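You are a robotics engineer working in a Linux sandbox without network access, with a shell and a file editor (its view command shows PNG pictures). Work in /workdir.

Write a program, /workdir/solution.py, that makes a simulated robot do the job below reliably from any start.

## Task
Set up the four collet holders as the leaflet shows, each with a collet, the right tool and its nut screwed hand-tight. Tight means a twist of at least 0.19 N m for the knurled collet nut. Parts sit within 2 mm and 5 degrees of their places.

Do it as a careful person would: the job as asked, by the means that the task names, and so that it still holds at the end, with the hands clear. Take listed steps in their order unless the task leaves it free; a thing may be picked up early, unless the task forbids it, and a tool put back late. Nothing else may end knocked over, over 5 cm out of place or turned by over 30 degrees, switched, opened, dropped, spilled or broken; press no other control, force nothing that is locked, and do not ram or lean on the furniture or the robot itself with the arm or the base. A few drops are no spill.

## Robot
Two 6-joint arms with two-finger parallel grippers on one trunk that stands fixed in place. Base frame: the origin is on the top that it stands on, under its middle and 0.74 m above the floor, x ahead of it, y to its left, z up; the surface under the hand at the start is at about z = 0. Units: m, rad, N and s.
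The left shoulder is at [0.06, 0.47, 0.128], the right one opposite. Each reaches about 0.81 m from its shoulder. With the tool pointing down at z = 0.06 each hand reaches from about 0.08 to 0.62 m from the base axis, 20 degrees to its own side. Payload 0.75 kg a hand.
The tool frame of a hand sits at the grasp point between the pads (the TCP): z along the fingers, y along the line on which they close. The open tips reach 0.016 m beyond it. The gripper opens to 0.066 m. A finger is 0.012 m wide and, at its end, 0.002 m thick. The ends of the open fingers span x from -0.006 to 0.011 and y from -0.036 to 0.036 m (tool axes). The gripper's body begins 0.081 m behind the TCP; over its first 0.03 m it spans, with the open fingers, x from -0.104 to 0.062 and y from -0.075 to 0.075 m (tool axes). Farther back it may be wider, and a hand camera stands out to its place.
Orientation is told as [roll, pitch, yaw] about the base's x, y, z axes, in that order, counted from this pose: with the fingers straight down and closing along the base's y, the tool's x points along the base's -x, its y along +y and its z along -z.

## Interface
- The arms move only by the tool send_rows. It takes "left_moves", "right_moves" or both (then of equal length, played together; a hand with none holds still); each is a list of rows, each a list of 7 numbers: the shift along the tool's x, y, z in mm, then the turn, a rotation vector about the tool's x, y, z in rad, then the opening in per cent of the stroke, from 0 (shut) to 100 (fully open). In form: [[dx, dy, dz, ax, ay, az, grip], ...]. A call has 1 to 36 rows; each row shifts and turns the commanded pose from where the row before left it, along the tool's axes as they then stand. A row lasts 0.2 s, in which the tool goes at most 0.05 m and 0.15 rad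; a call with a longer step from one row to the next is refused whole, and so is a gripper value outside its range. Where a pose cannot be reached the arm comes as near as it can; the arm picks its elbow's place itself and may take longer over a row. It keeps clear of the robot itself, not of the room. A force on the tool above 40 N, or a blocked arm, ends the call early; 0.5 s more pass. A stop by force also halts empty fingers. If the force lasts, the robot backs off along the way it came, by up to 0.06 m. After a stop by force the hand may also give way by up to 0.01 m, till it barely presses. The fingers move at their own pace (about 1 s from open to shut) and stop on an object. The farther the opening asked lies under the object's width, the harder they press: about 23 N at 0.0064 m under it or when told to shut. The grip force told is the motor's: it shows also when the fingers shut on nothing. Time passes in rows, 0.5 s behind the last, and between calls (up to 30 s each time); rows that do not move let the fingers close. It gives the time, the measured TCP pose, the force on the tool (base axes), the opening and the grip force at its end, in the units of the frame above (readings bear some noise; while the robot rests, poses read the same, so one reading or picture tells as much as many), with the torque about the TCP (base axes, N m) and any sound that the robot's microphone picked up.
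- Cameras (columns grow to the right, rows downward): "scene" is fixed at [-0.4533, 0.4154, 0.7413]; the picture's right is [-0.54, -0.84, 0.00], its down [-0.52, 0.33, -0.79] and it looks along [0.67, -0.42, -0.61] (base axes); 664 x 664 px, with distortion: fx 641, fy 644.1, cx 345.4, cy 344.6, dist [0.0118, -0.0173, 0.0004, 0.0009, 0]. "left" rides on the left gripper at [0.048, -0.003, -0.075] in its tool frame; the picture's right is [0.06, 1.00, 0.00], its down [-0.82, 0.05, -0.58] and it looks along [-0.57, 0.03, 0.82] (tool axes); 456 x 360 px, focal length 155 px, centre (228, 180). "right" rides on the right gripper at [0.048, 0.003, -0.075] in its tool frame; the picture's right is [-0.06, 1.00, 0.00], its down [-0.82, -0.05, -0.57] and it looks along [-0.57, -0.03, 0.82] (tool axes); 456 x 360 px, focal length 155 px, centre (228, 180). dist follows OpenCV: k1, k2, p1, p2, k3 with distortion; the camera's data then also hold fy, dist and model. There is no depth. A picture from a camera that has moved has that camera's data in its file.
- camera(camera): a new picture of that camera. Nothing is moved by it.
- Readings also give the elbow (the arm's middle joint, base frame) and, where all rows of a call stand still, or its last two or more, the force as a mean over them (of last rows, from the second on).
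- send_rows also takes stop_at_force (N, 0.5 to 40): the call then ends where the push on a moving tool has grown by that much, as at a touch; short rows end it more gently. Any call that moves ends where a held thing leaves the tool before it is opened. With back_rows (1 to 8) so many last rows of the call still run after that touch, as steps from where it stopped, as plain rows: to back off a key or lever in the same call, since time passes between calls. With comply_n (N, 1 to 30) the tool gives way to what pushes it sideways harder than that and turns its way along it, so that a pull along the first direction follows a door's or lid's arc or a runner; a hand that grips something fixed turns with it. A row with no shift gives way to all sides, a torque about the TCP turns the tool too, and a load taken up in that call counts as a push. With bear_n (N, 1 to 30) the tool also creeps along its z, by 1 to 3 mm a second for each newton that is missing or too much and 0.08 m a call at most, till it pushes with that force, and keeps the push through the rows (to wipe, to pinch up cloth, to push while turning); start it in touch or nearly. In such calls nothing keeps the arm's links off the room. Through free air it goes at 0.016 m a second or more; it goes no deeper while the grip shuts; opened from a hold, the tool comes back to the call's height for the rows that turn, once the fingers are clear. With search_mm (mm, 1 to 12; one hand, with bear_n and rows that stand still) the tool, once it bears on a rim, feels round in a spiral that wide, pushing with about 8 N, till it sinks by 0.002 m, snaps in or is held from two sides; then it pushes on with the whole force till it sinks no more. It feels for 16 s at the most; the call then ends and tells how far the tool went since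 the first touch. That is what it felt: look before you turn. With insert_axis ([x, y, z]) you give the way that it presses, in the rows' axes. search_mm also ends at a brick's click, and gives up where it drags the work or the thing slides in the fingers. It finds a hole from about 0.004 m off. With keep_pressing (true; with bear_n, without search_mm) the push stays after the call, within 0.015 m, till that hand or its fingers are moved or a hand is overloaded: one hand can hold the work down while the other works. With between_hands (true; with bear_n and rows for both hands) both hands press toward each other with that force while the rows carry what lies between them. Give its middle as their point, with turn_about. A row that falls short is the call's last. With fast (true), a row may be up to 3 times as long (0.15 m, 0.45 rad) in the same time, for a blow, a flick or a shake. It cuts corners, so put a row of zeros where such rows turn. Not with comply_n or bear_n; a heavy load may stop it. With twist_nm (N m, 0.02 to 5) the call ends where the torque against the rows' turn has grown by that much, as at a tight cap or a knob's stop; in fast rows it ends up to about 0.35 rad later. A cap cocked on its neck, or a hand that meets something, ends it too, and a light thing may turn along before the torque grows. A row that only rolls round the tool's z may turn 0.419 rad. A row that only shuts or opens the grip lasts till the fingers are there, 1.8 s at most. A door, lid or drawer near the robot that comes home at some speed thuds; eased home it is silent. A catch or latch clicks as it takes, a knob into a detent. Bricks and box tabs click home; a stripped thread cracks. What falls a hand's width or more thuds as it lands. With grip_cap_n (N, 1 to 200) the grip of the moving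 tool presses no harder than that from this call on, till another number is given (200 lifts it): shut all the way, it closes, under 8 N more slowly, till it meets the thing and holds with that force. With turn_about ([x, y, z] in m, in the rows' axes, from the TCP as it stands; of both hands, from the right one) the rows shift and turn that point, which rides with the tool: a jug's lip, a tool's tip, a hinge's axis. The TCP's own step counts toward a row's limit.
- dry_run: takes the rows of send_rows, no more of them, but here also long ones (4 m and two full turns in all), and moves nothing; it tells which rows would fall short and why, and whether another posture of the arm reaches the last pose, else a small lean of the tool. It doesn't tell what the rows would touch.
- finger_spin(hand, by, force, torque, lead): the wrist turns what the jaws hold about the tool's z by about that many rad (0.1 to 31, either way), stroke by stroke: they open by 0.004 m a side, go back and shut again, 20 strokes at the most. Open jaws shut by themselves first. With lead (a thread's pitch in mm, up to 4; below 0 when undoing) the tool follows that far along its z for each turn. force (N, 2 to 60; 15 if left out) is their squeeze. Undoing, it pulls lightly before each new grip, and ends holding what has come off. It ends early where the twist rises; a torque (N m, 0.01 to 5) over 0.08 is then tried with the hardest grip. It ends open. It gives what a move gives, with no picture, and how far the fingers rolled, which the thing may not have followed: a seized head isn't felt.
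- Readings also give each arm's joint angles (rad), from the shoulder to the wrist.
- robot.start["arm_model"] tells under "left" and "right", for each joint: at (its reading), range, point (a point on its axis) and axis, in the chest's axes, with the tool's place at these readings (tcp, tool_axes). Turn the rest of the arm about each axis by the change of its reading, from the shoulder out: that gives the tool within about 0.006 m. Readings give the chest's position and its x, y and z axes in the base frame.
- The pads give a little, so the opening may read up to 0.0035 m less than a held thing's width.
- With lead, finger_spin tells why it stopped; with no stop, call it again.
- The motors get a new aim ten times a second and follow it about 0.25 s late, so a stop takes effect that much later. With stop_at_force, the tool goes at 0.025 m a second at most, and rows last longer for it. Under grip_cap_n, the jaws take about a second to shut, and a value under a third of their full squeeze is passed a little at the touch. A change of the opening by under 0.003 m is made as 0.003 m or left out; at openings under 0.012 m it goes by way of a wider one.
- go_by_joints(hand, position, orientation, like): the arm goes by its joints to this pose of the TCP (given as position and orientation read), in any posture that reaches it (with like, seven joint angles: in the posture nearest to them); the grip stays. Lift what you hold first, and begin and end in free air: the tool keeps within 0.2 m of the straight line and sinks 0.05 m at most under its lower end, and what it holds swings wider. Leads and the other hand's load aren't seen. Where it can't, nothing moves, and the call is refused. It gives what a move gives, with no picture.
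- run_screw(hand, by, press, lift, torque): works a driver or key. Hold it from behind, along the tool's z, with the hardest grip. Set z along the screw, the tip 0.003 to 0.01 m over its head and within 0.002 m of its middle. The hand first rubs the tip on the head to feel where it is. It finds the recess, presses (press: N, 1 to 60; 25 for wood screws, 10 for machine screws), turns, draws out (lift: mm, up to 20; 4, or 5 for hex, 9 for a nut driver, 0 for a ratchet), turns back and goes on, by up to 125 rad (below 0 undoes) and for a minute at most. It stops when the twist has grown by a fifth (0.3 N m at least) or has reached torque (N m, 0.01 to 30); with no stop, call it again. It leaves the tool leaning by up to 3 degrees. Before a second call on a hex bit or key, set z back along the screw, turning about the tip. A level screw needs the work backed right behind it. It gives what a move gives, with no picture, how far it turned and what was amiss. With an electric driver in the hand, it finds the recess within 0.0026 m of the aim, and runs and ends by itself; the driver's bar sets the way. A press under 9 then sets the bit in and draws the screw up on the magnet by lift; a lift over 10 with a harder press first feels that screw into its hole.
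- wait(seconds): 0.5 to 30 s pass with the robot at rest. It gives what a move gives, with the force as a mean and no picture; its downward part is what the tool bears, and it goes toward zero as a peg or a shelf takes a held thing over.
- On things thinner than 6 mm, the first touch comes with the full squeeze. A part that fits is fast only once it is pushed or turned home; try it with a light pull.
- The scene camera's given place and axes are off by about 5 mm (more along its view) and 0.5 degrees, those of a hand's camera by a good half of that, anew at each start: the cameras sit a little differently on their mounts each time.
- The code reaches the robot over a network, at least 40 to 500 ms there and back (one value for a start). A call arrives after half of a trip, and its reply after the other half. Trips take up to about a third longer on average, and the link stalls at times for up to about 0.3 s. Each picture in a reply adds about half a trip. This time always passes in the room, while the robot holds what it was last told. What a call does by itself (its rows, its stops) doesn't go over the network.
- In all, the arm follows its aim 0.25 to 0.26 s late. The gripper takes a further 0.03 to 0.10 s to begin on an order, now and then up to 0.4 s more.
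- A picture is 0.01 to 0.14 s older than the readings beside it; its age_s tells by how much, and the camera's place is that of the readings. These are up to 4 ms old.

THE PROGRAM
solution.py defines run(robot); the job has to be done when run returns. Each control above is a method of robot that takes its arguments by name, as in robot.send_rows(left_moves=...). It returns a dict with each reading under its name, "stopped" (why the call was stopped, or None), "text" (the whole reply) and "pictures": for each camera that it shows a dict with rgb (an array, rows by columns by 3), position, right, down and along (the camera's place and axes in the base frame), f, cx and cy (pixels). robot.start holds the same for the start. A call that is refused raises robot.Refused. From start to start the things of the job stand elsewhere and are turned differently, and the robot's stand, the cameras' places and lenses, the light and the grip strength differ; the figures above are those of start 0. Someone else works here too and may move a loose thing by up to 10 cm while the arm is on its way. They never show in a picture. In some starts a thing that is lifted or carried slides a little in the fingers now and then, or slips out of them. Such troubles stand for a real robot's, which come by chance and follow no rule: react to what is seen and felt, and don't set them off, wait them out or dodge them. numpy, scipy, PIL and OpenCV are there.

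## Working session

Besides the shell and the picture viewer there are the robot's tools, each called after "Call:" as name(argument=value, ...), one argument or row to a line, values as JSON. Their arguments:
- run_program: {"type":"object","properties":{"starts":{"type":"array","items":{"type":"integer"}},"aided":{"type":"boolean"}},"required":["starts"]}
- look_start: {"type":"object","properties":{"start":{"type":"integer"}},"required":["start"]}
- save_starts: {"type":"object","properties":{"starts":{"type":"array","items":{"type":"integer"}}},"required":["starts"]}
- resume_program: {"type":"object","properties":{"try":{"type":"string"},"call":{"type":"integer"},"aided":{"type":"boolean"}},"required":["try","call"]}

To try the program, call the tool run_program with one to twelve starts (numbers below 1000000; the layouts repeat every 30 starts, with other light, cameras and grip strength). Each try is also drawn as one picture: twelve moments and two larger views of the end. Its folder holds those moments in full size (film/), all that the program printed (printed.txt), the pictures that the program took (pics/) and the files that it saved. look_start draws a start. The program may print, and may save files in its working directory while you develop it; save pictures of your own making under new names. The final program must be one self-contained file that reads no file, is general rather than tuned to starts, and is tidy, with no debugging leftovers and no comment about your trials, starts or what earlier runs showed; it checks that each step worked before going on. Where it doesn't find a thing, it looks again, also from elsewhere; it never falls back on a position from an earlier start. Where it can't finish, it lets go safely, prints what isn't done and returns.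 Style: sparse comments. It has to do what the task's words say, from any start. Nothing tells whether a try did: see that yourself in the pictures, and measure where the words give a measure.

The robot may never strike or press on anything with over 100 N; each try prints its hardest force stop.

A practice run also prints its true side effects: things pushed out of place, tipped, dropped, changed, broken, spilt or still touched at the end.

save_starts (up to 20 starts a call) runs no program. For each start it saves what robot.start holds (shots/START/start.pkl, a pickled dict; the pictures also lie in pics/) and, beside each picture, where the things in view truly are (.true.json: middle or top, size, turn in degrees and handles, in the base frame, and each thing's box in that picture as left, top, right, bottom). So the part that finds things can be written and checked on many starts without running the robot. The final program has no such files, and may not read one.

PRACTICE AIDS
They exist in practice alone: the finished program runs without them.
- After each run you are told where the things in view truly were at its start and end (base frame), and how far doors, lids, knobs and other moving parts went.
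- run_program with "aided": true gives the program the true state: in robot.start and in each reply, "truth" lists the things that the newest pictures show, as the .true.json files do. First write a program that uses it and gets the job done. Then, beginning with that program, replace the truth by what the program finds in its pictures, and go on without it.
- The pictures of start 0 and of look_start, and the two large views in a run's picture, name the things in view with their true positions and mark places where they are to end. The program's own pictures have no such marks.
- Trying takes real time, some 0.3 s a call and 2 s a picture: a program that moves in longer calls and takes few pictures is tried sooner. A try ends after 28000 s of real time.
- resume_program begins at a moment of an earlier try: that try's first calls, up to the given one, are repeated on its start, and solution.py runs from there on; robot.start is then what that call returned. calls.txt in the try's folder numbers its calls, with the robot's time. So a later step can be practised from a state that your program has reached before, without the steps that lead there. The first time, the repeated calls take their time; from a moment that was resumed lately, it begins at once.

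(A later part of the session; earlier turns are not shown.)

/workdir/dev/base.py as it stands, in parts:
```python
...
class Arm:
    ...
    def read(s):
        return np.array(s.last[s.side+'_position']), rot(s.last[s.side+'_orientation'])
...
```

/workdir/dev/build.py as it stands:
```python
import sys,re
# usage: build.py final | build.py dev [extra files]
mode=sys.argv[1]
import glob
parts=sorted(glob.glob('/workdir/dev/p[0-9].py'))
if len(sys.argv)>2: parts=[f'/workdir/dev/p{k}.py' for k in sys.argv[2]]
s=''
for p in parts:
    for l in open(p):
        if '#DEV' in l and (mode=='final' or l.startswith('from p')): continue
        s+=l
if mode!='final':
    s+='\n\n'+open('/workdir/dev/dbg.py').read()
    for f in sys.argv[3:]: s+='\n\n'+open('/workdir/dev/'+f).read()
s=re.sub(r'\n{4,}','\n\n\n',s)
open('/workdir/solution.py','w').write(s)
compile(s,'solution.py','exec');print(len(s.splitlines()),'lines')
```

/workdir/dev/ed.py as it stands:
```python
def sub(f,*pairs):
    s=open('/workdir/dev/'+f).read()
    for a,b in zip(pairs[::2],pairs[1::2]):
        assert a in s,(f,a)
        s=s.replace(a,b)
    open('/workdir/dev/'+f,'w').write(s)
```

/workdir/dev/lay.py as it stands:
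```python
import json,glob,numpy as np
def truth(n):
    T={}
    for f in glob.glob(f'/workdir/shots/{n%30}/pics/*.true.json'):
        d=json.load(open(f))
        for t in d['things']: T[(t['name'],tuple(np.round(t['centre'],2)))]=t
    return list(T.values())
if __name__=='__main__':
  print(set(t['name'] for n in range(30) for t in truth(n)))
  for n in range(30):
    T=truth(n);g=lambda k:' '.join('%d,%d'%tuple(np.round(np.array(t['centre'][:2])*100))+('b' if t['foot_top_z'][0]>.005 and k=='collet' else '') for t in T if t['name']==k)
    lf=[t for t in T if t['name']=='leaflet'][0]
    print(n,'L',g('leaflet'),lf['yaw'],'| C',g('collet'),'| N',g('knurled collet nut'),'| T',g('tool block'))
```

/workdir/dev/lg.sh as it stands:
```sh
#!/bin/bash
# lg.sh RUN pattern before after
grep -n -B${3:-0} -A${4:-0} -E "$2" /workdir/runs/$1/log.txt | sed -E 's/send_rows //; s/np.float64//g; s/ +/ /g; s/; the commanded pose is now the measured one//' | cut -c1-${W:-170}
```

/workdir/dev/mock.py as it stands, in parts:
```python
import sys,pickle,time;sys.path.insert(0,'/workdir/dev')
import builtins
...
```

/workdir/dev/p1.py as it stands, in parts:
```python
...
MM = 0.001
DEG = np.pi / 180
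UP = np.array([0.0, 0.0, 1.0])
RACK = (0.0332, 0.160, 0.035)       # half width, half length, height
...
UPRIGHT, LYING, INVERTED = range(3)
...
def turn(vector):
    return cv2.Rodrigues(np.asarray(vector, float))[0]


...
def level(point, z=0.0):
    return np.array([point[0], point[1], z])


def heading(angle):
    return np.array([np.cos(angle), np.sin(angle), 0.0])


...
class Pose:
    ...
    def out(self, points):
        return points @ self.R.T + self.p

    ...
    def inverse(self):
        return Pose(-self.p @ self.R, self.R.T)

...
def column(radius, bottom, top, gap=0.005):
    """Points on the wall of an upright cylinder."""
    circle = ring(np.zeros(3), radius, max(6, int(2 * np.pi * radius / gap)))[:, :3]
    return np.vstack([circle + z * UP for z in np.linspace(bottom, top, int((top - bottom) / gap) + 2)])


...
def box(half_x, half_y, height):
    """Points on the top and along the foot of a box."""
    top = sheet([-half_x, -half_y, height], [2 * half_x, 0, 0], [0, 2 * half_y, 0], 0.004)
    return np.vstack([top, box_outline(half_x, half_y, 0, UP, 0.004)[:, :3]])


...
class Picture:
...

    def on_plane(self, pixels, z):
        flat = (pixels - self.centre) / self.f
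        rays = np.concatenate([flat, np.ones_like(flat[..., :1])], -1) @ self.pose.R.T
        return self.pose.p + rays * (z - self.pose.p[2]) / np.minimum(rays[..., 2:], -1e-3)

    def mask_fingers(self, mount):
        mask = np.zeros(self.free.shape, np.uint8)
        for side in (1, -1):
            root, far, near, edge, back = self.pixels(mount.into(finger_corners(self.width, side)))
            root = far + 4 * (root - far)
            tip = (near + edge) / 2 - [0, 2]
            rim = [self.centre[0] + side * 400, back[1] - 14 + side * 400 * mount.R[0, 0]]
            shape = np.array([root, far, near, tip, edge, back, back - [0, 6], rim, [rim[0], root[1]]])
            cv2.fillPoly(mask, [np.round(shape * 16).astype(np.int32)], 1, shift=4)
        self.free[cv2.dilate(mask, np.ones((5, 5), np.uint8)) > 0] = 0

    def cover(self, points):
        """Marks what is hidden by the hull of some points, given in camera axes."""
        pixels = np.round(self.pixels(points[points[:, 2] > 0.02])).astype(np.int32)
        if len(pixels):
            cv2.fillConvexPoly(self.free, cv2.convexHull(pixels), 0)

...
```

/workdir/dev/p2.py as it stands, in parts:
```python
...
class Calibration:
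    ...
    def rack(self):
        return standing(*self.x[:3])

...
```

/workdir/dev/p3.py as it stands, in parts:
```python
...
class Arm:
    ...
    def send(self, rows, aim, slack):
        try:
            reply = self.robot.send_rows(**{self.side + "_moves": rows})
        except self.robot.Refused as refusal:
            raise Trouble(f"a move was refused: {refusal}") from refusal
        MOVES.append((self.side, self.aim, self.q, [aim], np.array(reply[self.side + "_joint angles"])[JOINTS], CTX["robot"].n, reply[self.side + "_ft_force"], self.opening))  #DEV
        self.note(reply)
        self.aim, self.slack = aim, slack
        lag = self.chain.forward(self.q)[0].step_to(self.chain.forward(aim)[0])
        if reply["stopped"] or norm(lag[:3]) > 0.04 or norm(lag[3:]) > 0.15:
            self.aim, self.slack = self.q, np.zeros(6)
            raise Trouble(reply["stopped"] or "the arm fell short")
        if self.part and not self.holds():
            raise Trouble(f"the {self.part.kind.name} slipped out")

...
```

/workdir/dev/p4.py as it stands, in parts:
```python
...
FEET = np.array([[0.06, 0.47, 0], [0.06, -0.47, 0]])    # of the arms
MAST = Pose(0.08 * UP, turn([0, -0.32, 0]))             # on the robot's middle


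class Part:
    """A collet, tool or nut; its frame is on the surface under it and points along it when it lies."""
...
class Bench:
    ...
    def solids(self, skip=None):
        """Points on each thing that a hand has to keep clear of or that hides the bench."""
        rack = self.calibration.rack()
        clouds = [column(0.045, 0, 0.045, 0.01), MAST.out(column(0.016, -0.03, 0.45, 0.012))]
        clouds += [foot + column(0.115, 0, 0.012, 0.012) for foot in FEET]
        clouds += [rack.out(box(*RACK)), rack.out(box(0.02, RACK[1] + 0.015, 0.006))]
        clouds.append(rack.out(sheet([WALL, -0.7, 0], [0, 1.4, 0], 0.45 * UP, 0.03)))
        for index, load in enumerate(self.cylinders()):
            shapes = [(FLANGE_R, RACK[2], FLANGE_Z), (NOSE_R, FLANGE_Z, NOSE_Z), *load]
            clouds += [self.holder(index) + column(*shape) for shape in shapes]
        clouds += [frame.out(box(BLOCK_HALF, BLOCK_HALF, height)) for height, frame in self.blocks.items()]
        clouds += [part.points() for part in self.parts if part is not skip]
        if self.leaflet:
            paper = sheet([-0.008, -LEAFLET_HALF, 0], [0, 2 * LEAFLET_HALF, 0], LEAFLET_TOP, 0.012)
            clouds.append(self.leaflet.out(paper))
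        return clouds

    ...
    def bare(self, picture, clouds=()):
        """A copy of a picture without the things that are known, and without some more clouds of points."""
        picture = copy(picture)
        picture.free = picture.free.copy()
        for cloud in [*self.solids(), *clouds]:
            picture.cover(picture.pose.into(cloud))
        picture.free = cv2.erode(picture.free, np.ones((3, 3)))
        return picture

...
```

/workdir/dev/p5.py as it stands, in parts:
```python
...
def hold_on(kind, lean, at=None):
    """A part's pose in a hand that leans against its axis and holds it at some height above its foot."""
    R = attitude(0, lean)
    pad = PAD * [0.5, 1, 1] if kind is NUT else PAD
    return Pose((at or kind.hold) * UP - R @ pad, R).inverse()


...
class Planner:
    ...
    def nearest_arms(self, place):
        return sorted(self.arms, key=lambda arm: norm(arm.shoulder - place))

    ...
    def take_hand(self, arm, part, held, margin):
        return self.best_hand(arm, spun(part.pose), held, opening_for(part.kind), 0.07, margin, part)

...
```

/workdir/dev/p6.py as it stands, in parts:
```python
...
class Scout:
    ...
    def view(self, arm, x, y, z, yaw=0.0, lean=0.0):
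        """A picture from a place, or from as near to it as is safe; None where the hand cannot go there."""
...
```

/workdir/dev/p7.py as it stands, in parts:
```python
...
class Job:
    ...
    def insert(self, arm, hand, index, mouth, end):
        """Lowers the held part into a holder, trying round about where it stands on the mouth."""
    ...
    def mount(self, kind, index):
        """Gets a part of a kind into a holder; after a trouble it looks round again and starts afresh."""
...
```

Call:
run_program(
  starts=[6],
  aided=true,
)

```text
start 6: the program ran to its end; ended at 4 s after 7 calls; force stops 0; side effects: none; picture: runs/021_start6/film.png
truly, at the start (base frame, m): collet middle [0.108, 0.279, 0.027], turned -88.0 degrees; spot drill middle [0.251, -0.264, 0.043], turned -100.0 degrees; collet middle [-0.056, 0.165, 0.017], turned 88.0 degrees; twist drill middle [0.188, -0.307, 0.05], turned -60.0 degrees; collet middle [0.337, 0.194, 0.017], turned 72.0 degrees; countersink middle [0.241, -0.317, 0.044], turned -20.0 degrees; collet middle [0.164, 0.227, 0.027], turned -37.0 degrees; reamer middle [0.198, -0.254, 0.048], turned 20.0 degrees; knurled collet nut middle [-0.02, 0.092, 0.012], turned 97.0 degrees; knurled collet nut middle [0.105, 0.026, 0.012], turned -64.0 degrees; knurled collet nut middle [0.02, -0.112, 0.012], turned 117.0 degrees; knurled collet nut middle [0.052, -0.2, 0.012], turned -151.0 degrees; leaflet middle [0.462, -0.1, 0.133], turned -102.0 degrees; collet block middle [0.136, 0.253, 0.01], turned -88.0 degrees; tool block middle [0.22, -0.285, 0.016], turned -100.0 degrees
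truly, at the end (base frame, m): collet middle [0.108, 0.279, 0.027], turned -88.0 degrees; spot drill middle [0.251, -0.264, 0.043], turned -100.0 degrees; collet middle [-0.056, 0.165, 0.017], turned 88.0 degrees; twist drill middle [0.188, -0.307, 0.05], turned -60.0 degrees; collet middle [0.337, 0.194, 0.017], turned 72.0 degrees; countersink middle [0.241, -0.317, 0.044], turned -20.0 degrees; collet middle [0.164, 0.227, 0.027], turned -37.0 degrees; reamer middle [0.198, -0.254, 0.048], turned 20.0 degrees; knurled collet nut middle [-0.02, 0.092, 0.012], turned 97.0 degrees; knurled collet nut middle [0.105, 0.026, 0.012], turned -64.0 degrees; knurled collet nut middle [0.02, -0.112, 0.012], turned 117.0 degrees; knurled collet nut middle [0.052, -0.2, 0.012], turned -151.0 degrees; leaflet middle [0.462, -0.1, 0.133], turned -102.0 degrees; collet block middle [0.136, 0.253, 0.01], turned -88.0 degrees; tool block middle [0.22, -0.285, 0.016], turned -100.0 degrees
[0.0, 0.0, 0.2] {'stopped': None, 'text': "left hand would fall short: row 10, 11 (row 10: the arm would meet the robot's body; short by 0.023 m and 0.07 rad; no clear posture reaches the last pose from here)", 'left hand would fall short': "row 10, 11 (row 10: the arm would meet the robot's body; short by 0.023 m and 0.07 rad; no clear posture
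[-0.03, 0.0, 0.2] {'stopped': None, 'text': "left hand would fall short: row 10, 11 (row 10: the arm would meet the robot's body; short by 0.053 m and 0.14 rad; no clear posture reaches the last pose from here; it does with the tool turned by [-0.506, 0.105, 0.0] rad about the base axes)", 'left hand would fall short': "row 10, 11 (row 10: the ar
[0.0, 0.06, 0.05] {'stopped': None, 'text': "left hand would fall short: row 10, 11 (row 10: the arm would meet the robot's body; short by 0.016 m and 0.052 rad; no clear posture reaches the last pose from here; it does with the tool turned by [0.035, 0.244, -0.07] rad about the base axes)", 'left hand would fall short': "row 10, 11 (row 10: the 
[0.0, 0.09, 0.03] {'stopped': None, 'text': "left hand would fall short: row 11 (row 11: the arm would meet the robot's body; short by 0.017 m and 0.0 rad; no clear posture reaches the last pose from here; it does with the tool turned by [0.035, 0.244, -0.07] rad about the base axes)", 'left hand would fall short': "row 11 (row 11: the arm would 
[0.08, 0.0, 0.03] {'stopped': None, 'text': "left hand would fall short: row 10, 11 (row 10: the arm would meet the robot's body; short by 0.009 m and 0.017 rad; no clear posture reaches the last pose from here)", 'left hand would fall short': "row 10, 11 (row 10: the arm would meet the robot's body; short by 0.009 m and 0.017 rad; no clear postu
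[0.105, 0.026, 0.02] {'stopped': None, 'text': 'every row is in reach', 'every row is in reach': '', 'truth': [{'name': 'collet', 'centre': [0.108, 0.279, 0.027], 'size': [0.025, 0.025, 0.034], 'yaw': -88.0, 'tilt': 0, 'foot_top_z': [0.01, 0.044]}, {'name': 'spot drill', 'centre': [0.251, -0.264, 0.043], 'size': [0.012, 0.012, 0.072], 'yaw': -100.0,
[-0.06, 0.03, 0.22] {'stopped': None, 'text': "left hand would fall short: row 10, 11 (row 10: the arm would meet the robot's body; short by 0.022 m and 0.07 rad; no clear posture reaches the last pose from here)", 'left hand would fall short': "row 10, 11 (row 10: the arm would meet the robot's body; short by 0.022 m and 0.07 rad; no clear posture
```

```bash
cd /workdir && cat > /tmp/e.py <<'E'
import sys;sys.path.insert(0,'/workdir/dev')
from ed import sub
sub('p4.py',
"MAST = Pose(0.08 * UP, turn([0, -0.32, 0]))             # on the robot's middle\n",
"MAST = Pose(0.08 * UP, turn([0, -0.32, 0])).out(column(0.025, -0.03, 0.45, 0.012))    # the arms avoid it themselves\n",
"""        clouds = [column(0.045, 0, 0.045, 0.01), MAST.out(column(0.016, -0.03, 0.45, 0.012))]
        clouds += [foot + column(0.115, 0, 0.012, 0.012) for foot in FEET]
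        clouds += [rack.out(box(*RACK)), rack.out(box(0.02, RACK[1] + 0.015, 0.006))]
""","""        clouds = [column(0.045, 0, 0.045, 0.01), rack.out(box(*RACK)), rack.out(box(0.02, RACK[1] + 0.015, 0.006))]
        clouds += [foot + column(0.115, 0, 0.012, 0.012) for foot in FEET]
""",
"for cloud in [*self.solids(), *clouds]:","for cloud in [MAST, *self.solids(), *clouds]:",
'"""Points on each thing that a hand has to keep clear of or that hides the bench."""','"""Points on each thing that a hand has to keep clear of."""')
E
python3 /tmp/e.py && OMP_NUM_THREADS=1 timeout 560 python3 dev/mock.py 'range(30)'; cat dev/x7.py
```

```text
0 l10 l-0 l-0 l-0 r-0 r-0 r38 r20 l-0 l-10 l-0 r-0 10s 95
1 l20 l-0 l-0 l-0 r-0 r-0 r20 r-0 l-0 l-10 r-10 r-0 9s 99
2 l10 l-0 l-0 l-0 r-0 r-0 r38 r20 l-0 l-0 l-0 r-0 10s 93
3 l38 l-20 l-0 l-0 r-0 r-0 r20 r-0 l-0 r-0 r-0 r-0 9s 111
4 l10 l-0 l-0 l-0 r-0 r-0 l38 r20 l-0 l-10 l-0 r-0 8s 94
5 l30 l-0 l-0 l-0 r-0 r-0 r30 r10 l-0 l-0 r-0 r30 8s 97
6 l20 l-0 l-0 l-0 r-0 r-0 r20 r-0 l-0 l-10 r-0 r-0 8s 95
7 r30 l20 l-0 l-0 r-0 r-0 r20 r-0 l-0 r-0 r-0 r-0 11s 100
8 l30 l10 l-0 l-0 r-0 r-0 r30 r20 l-0 l-0 r-0 r-0 9s 96
9 l30 l10 l-0 l-0 r-0 r-0 r30 r20 l-0 l-0 r-0 r-0 12s 105
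10 r-0 r10 l20 l-0 r-0 r-0 r10 r-0 l-0 r-0 r-0 r-10 9s 87
11 r10 l20 l-0 l-0 r-0 r-0 r20 r-0 l-0 r-0 r-10 r-0 8s 91
12 r20 l20 l-0 l-0 r-0 r-0 r20 r-0 l-0 r-0 r-0 r-0 6s 91
13 l30 l10 l-0 l-0 r-0 r-0 r30 r20 l-0 l-0 r-0 r-0 8s 96
14 r-0 l38 l20 l-0 r-0 r-0 r10 r-0 l-0 r-0 r-0 r-0 6s 91
15 r-0 r38 l20 l-0 r-0 r-0 r10 r-0 l-0 r-0 r-10 r-0 8s 91
16 l20 l-0 l-0 l-0 r-0 r10 r45 r30 l-0 l-10 l-0 r-0 7s 100
17 r20 l20 l-0 l-0 r-0 r-0 r20 r-0 l-0 r-0 r-0 r-0 7s 91
18 l38 l20 l-0 !no collet was found r-0 r-0 r-10 r-0 l-0 r-10 r-0 r-0 9s 92
19 r20 l30 l-0 l-0 r-0 r-0 r30 r10 l-10 l-0 r-0 r-0 8s 100
20 r-0 l38 l20 l-0 r-0 r-0 r10 r-0 l-0 r-0 r-10 r-0 8s 93
21 r10 l38 r20 l-0 r-0 r-0 r10 r-0 l-0 r-0 r-0 r-0 7s 92
22 r20 l30 l-0 l-0 r-0 r-0 r-0 r-0 l-0 r-0 r-0 r-0 8s 89
23 l20 l-0 l-0 l-0 r-0 r10 l30 r30 l-0 l-0 l-0 r-10 7s 97
24 l38 l20 l-0 l-78>l-42>l-0 r-0 r-0 r20 r-0 l-10 r-0 r-0 r-0 8s 111
25 l38 l20 l-0 l-0 r-0 r-0 r20 r-0 l-0 r-0 r-0 r-0 7s 95
26 r38 l20 l-0 l-0 r-0 r-0 r20 r-0 l-0 l-10 r-0 r-10 7s 101
27 l30 l10 l-0 l-0 r-0 r-0 r30 r20 l-0 l-0 r-0 r-0 7s 96
28 l30 l10 l-0 l-0 r-0 r-0 r30 r20 l-0 l-0 r-0 r-0 9s 96
29 r20 l-0 l-0 l-0 r-0 r-0 r30 r10 l-0 l-0 r-10 r-0 10s 93
def experiment(robot):
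    job = Job(robot); job.survey(first=True); bench = job.bench
    rng = np.random.default_rng(int(abs(robot.start['right_position'][0]*1e4)))
    kinds = [COLLET, COLLET, NUT, NUT] + [TOOLS[i] for i in rng.permutation(4)[:3]]
    for kind in kinds:
        try:
            index = TOOLS.index(kind) if kind in TOOLS else int(rng.integers(4))
            opts = []
            for part in bench.parts:
                if part.kind is kind:
                    arm = min(job.arms, key=lambda a: norm(a.shoulder-part.pose.p)) if kind is not COLLET else job.arms[0]
                    hand = job.best_hand(arm, part.pose.p, hold_on(kind, 0), opening_for(kind), .07, .015, part)
                    if hand: opts.append((arm, part, hold_on(kind, 0), hand)); break
            if not opts: continue
            arm = opts[0][0]; job.pick(*opts[0])
            goal = Pose(level(bench.holder(index), .17), attitude(bearing(bench.holder(index)-arm.shoulder)))
            while arm.headroom(goal) < 0.01: goal = goal.shifted(0.01 * unit(level(arm.shoulder - goal.p)))
            poses = job.route(arm, goal)
            cm = arm.commands(arm.joints_along(poses))[:36]; rows = arm.rows([a for a, _ in cm]); k = int(rng.integers(0, len(rows)-2))
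            for r in rows[k:]: r[6] = 100*opening_for(kind)/STROKE
            arm.part = None; arm.opening = opening_for(kind); log('DROP', kind.name, k, len(rows), poses[k].p*1000)
            arm.send(rows, *cm[-1])
        except Trouble as t:
            log('TROUBLE', t); arm.part = None; arm.grip(STROKE); arm.rise(.05)
    log('LOOKS', CTX['n']); pics = []
    for arm in job.arms:
        pics += job.look_over(arm)
        for v in ((.36, .30, .33, -.5, .2), (.36, .56, .30, .6, .2), (.05, .22, .25, -2.2, 0)):
            job.view(arm, v[0], v[1]*arm.sign, v[2], v[3]*arm.sign, v[4])
    T = {}
    for p in PICS[-14:]:
        for t in p['truth'] or []:
            if t['tilt'] > 10 and t['name'] != 'leaflet': T[tuple(np.round(t['centre'], 2))] = t
    x = job.calibration.x; off = level([.1855 + .05*round((x[0]-.1855)/.05) - x[0], .05*round(x[1]/.05) - x[1]])
    for t in T.values():
        c = np.array(t['centre']) - off; log('FALLEN', t)
        arm = min(job.arms, key=lambda a: norm(a.shoulder-c))
        for dy in (0, 1.2):
            yaw = bearing(c-arm.shoulder)+dy*arm.sign
            if job.view(arm, *level(c+.02*heading(yaw), .10), yaw, -.25) or job.view(arm, *level(c, .17), yaw, 0): log('CLOSE', CTX['n'])
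    for arm in job.arms: job.park(arm)
```

```bash
cd /workdir && python3 dev/build.py final && awk 'length>120{print FILENAME": "FNR": "length}' solution.py && cat > dev/unused.py <<'E'
import ast,re,collections
s=open('/workdir/solution.py').read();t=ast.parse(s)
names=collections.Counter(re.findall(r'[A-Za-z_]\w*',s))
defs=[n.name for n in ast.walk(t) if isinstance(n,(ast.FunctionDef,ast.ClassDef))]
defs+=[a.asname or a.name for n in ast.walk(t) if isinstance(n,(ast.Import,ast.ImportFrom)) for a in n.names]
defs+=[x.id for n in t.body if isinstance(n,ast.Assign) for g in n.targets for x in ast.walk(g) if isinstance(x,ast.Name)]
defs+=[n.attr for n in ast.walk(t) if isinstance(n,ast.Attribute) and isinstance(n.ctx,ast.Store)]
print('unused',sorted({d for d in defs if names[d]<2}))
for f in ast.walk(t):
    if isinstance(f,ast.FunctionDef):
        st={n.id for n in ast.walk(f) if isinstance(n,ast.Name) and isinstance(n.ctx,ast.Store)}|{a.arg for a in f.args.args}
        ld={n.id for n in ast.walk(f) if isinstance(n,ast.Name) and isinstance(n.ctx,ast.Load)}
        if st-ld-{'_','self'}: print(f.name,st-ld-{'_','self'})
import builtins
glob={x.id for n in t.body if isinstance(n,ast.Assign) for g in n.targets for x in ast.walk(g) if isinstance(x,ast.Name)}|set(defs)|set(dir(builtins))
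loc={n.id for n in ast.walk(t) if isinstance(n,ast.Name) and isinstance(n.ctx,ast.Store)}|{a.arg for n in ast.walk(t) if isinstance(n,ast.arguments) for a in n.args}|{n.name for n in ast.walk(t) if isinstance(n,ast.ExceptHandler)}
print('undefined',{n.id for n in ast.walk(t) if isinstance(n,ast.Name)}-glob-loc)
E
python3 dev/unused.py; awk 'length>120' solution.py
```

```text
1817 lines
solution.py: 1221: 121
solution.py: 1388: 122
solution.py: 1413: 122
solution.py: 1423: 121
solution.py: 1512: 124
solution.py: 1562: 129
unused ['COLDER', '__matmul__', 'on_plane']
undefined set()
# held: the part's pose in the hand; take, put: the hand's poses; stop: where the part is set down on the way, if at all.
            if hand and (not lies or self.take_hand(arm, Part(kind, frames[0], LYING), hold_on(kind, -46 * DEG), margin)):
        parts = sorted((part for part in self.bench.parts if part.kind is kind), key=lambda part: -side * part.frame.p[1])
RACK_VIEWS = ((0.28, 0.10, 0.3, 0, 0), (0.24, 0.04, 0.3, 0.3, 0), (0.34, 0.06, 0.3, -0.3, 0), (0.28, 0.16, 0.3, -1.5, 0))
                picture = self.view(self.planner.nearest_arms(block.p)[0], *level(block.p + 0.03 * heading(yaw), 0.16), yaw)
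            picture.cover((arm.mount.inverse() @ arm.held).out(column(arm.part.kind.radius + 1.5 * MM, 0, arm.part.kind.height)))
```

```bash
cd /workdir && cat > /tmp/e.py <<'E'
import sys,re;sys.path.insert(0,'/workdir/dev')
from ed import sub
s=open('/workdir/dev/p1.py').read()
a=s.index("    def on_plane");b=s.index("    def mask_fingers")
open('/workdir/dev/p1.py','w').write(s[:a]+s[b:])
sub('p5.py',
"# held: the part's pose in the hand; take, put: the hand's poses; stop: where the part is set down on the way, if at all.",
"# held: the part's pose in the hand; take, put: the hand's poses; stop: its posture if it is set down on the way.",
"""            if hand and (not lies or self.take_hand(arm, Part(kind, frames[0], LYING), hold_on(kind, -46 * DEG), margin)):
                yield hand""","""            laid = Part(kind, frames[0], LYING)
            if hand and (not lies or self.take_hand(arm, laid, hold_on(kind, -46 * DEG), margin)):
                yield hand""",
"""        parts = sorted((part for part in self.bench.parts if part.kind is kind), key=lambda part: -side * part.frame.p[1])
""","""        parts = [part for part in self.bench.parts if part.kind is kind]
        parts.sort(key=lambda part: -side * part.frame.p[1])
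""")
sub('p6.py',
"RACK_VIEWS = ((0.28, 0.10, 0.3, 0, 0), (0.24, 0.04, 0.3, 0.3, 0), (0.34, 0.06, 0.3, -0.3, 0), (0.28, 0.16, 0.3, -1.5, 0))",
"RACK_VIEWS = ((0.28, 0.10, 0.3, 0, 0), (0.24, 0.04, 0.3, 0.3, 0), (0.34, 0.06, 0.3, -0.3, 0),\n              (0.28, 0.16, 0.3, -1.5, 0))",
"""                picture = self.view(self.planner.nearest_arms(block.p)[0], *level(block.p + 0.03 * heading(yaw), 0.16), yaw)
""","""                arm = self.planner.nearest_arms(block.p)[0]
                picture = self.view(arm, *level(block.p + 0.03 * heading(yaw), 0.16), yaw)
""")
sub('p7.py',
"""            picture.cover((arm.mount.inverse() @ arm.held).out(column(arm.part.kind.radius + 1.5 * MM, 0, arm.part.kind.height)))
""","""            body = column(arm.part.kind.radius + 1.5 * MM, 0, arm.part.kind.height)
            picture.cover((arm.mount.inverse() @ arm.held).out(body))
""")
E
python3 /tmp/e.py; for r in runs/01[79]_* runs/020_*; do grep -H -E "left the tool|slipped" $r/log.txt | grep -E "#[0-9]+ send" | sed -E 's/runs.//; s/.log.txt://; s/send_rows //; s/ F .*\] w/ w/; s/ +/ /g' | cut -c1-130; done
```

```text
017_start5 #398 l 18 t 444.2 p [132.5 176.3 158.8] w 0.0 25.6 stopped in row 4 (left hand): the held thing left the tool; the comm
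019_start19 #698 r 5 t 890.8 p [ 17.6 -99.3 64. ] w 0.0 25.0 stopped in row 5 (right hand): the held thing left the tool; the comm
020_start21 #440 l 5 t 575.4 p [214.3 22.3 61.9] w 0.0 19.2 stopped in row 5 (left hand): the held thing left the tool; the comman
020_start4 #370 r 5 t 437.7 p [ 121.6 -260.4 123.4] w 0.0 16.8 stopped in row 5 (right hand): the held thing left the tool; the co
020_start54 #764 r 16 t 911.6 p [ 98.3 -66.1 191.4] w 0.0 25.5 stopped in row 4 (right hand): the held thing left the tool; the co
```

```bash
cd /workdir && W=150 dev/lg.sh 020_start4 'TROUBLE' 4 12 | grep -v "fit frame"; grep "noted twist" runs/020_start4/log.txt | cut -c1-140;  W=150 dev/lg.sh 020_start54 'TROUBLE nut' 5 0; grep "noted knurled" runs/020_start54/log.txt | cut -c1-140; grep -h "SLID" runs/019_*/log.txt runs/020_*/log.txt | tr '\n' ';'
```

```text
549-held [-0.01 0. -1.38] y 0.2 w 0.0108
550-TRUTH gripped twist drill centre-mine [0.56 0.35 0.93] tilt 0 mine 0 at [0.128, -0.26, 0.05]
551- #370 r 5 t 437.7 p [ 121.6 -260.4 123.4] F [-0.5, 0.2, 0.9] w 0.0 16.8 stopped in row 5 (right hand): the held thing left the tool tw 0.05 
552:TROUBLE gold twist drill 1 stopped in row 5 (right hand): the held thing left the tool
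553- #371 r 1 t 438.9 p [ 121.7 -260.5 123.4] F [0.1, 0.8, 0.9] w 0.0319 0.0 tw 0.02 
554- #372 r 3 t 440.2 p [ 121.3 -262.1 172.6] F [-0.4, 1.7, -4.6] w 0.0319 0.0 tw -0.02 
555- #374 r 30 t 447.0 p [ 304.2 -460.3 278.4] F [-4.3, 0.2, -4.4] w 0.0319 0.0 tw 0.01 
556- #376 l 26 t 453.1 p [290.8 85.2 152.8] F [0.2, -0.8, 2.6] w 0.0318 0.0 tw 0.01 
557- fit rack pic 377 score 0.62 seen 263 x [-0.34 -0.43 0.48 -1.34 0.75 0.96] sd [0.17 0.16 0.29 2.44 3.36 1.17]
558- #378 l 4 t 455.1 p [287.5 87.8 117.1] F [1.7, -0.9, 3.6] w 0.0318 0.1 tw -0.03 
559- #379 l 1 t 455.9 p [286.3 85.4 115. ] F [0.2, -1.1, 3.0] w 0.0318 0.0 tw -0.03 
560- #380 l 1 t 457.2 p [285.4 85.3 114.8] F [-0.3, -1.4, 2.3] w 0.0 18.4 tw -0.01 
561-FEELS gold twist drill 0.0
562- #381 l 1 t 458.4 p [285.3 85.4 114.6] F [-0.7, 0.6, 1.7] w 0.0319 0.1 tw 0.01 
563- #382 l 2 t 459.4 p [286. 84.3 132.1] F [-0.3, -0.7, -4.4] w 0.0319 0.0 tw 0.01 
564- #384 l 13 t 462.9 p [300.4 118.9 272.3] F [4.1, -9.6, 3.8] w 0.066 0.0 tw 0.12 
TRUTH noted twist drill centre-mine [ 0.57 -0.24 -0.7 ] tilt 0 mine 0 at [0.128, -0.26, 0.05]
TRUTH noted twist drill centre-mine [ 1.45  0.41 -0.85] tilt 0 mine 0 at [0.128, -0.26, 0.05]
1140-TRUTH gripped knurled collet nut centre-mine [-0.96 0.69 1.84] tilt 0 mine 0 at [0.097, -0.06, 0.012]
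1141- #761 r 5 t 909.2 p [ 97.9 -66.7 59.5] F [-0.4, 1.4, -6.6] w 0.0413 32.7 tw -0.02 
1142-HOLD nut -0.2 score 0.65
1143-TRUTH lifted knurled collet nut centre-mine [-1.32 -0.12 1.36] tilt 1 mine 1 at [0.096, -0.063, 0.053]
1144- #764 r 16 t 911.6 p [ 98.3 -66.1 191.4] F [-0.4, -1.6, -0.9] w 0.0 25.5 stopped in row 4 (right hand): the held thing left the tool tw -0.04 
1145:TROUBLE nut 2 stopped in row 4 (right hand): the held thing left the tool
TRUTH noted knurled collet nut centre-mine [ 0.16 -0.15 -0.25] tilt 0 mine 0 at [0.196, 0.075, 0.012]
TRUTH noted knurled collet nut centre-mine [-0.51 -0.73 -0.5 ] tilt 0 mine 0 at [0.121, 0.053, 0.012]
TRUTH noted knurled collet nut centre-mine [ 0.93 -1.67 -0.31] tilt 0 mine 0 at [0.134, -0.183, 0.012]
TRUTH noted knurled collet nut centre-mine [-0.78  0.72 -0.57] tilt 0 mine 0 at [0.097, -0.06, 0.012]
TRUTH noted knurled collet nut centre-mine [ 0.06 -0.79 -0.3 ] tilt 0 mine 0 at [0.196, 0.075, 0.012]
TRUTH noted knurled collet nut centre-mine [ 0.74 -1.26 -0.3 ] tilt 0 mine 0 at [0.134, -0.183, 0.012]
TRUTH noted knurled collet nut centre-mine [ 0.12 -0.8  -0.43] tilt 0 mine 0 at [0.121, 0.053, 0.012]
TRUTH noted knurled collet nut centre-mine [-0.89  1.4  -0.58] tilt 0 mine 0 at [0.097, -0.06, 0.012]
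TRUTH noted knurled collet nut centre-mine [ 0.23  0.08 -0.36] tilt 0 mine 0 at [0.147, -0.057, 0.012]
TRUTH noted knurled collet nut centre-mine [ 1.   -0.76 -0.35] tilt 0 mine 0 at [0.134, -0.183, 0.012]
SLID brown countersink 2.5;SLID silver spot drill 3.0;SLID brown countersink 2.8;SLID silver spot drill -7.0;SLID silver spot drill 17.8;SLID gold twist drill 3.5;SLID brown countersink -3.5;SLID nut 2.7;SLID silver spot drill -12.0;SLID silver spot drill -0.2;SLID gold twist drill -3.5;SLID brown countersink -3.3;SLID black reamer -3.8;SLID black reamer -10.5;SLID black reamer 9.2;SLID black reamer 2.3;SLID gold twist drill 2.5;SLID black reamer 2.8;SLID silver spot drill 3.5;SLID brown countersink -3.0;SLID gold twist drill -3.3;SLID brown countersink 4.0;
```

```bash
cd /workdir && python3 dev/build.py dev
```

```text
1915 lines
```

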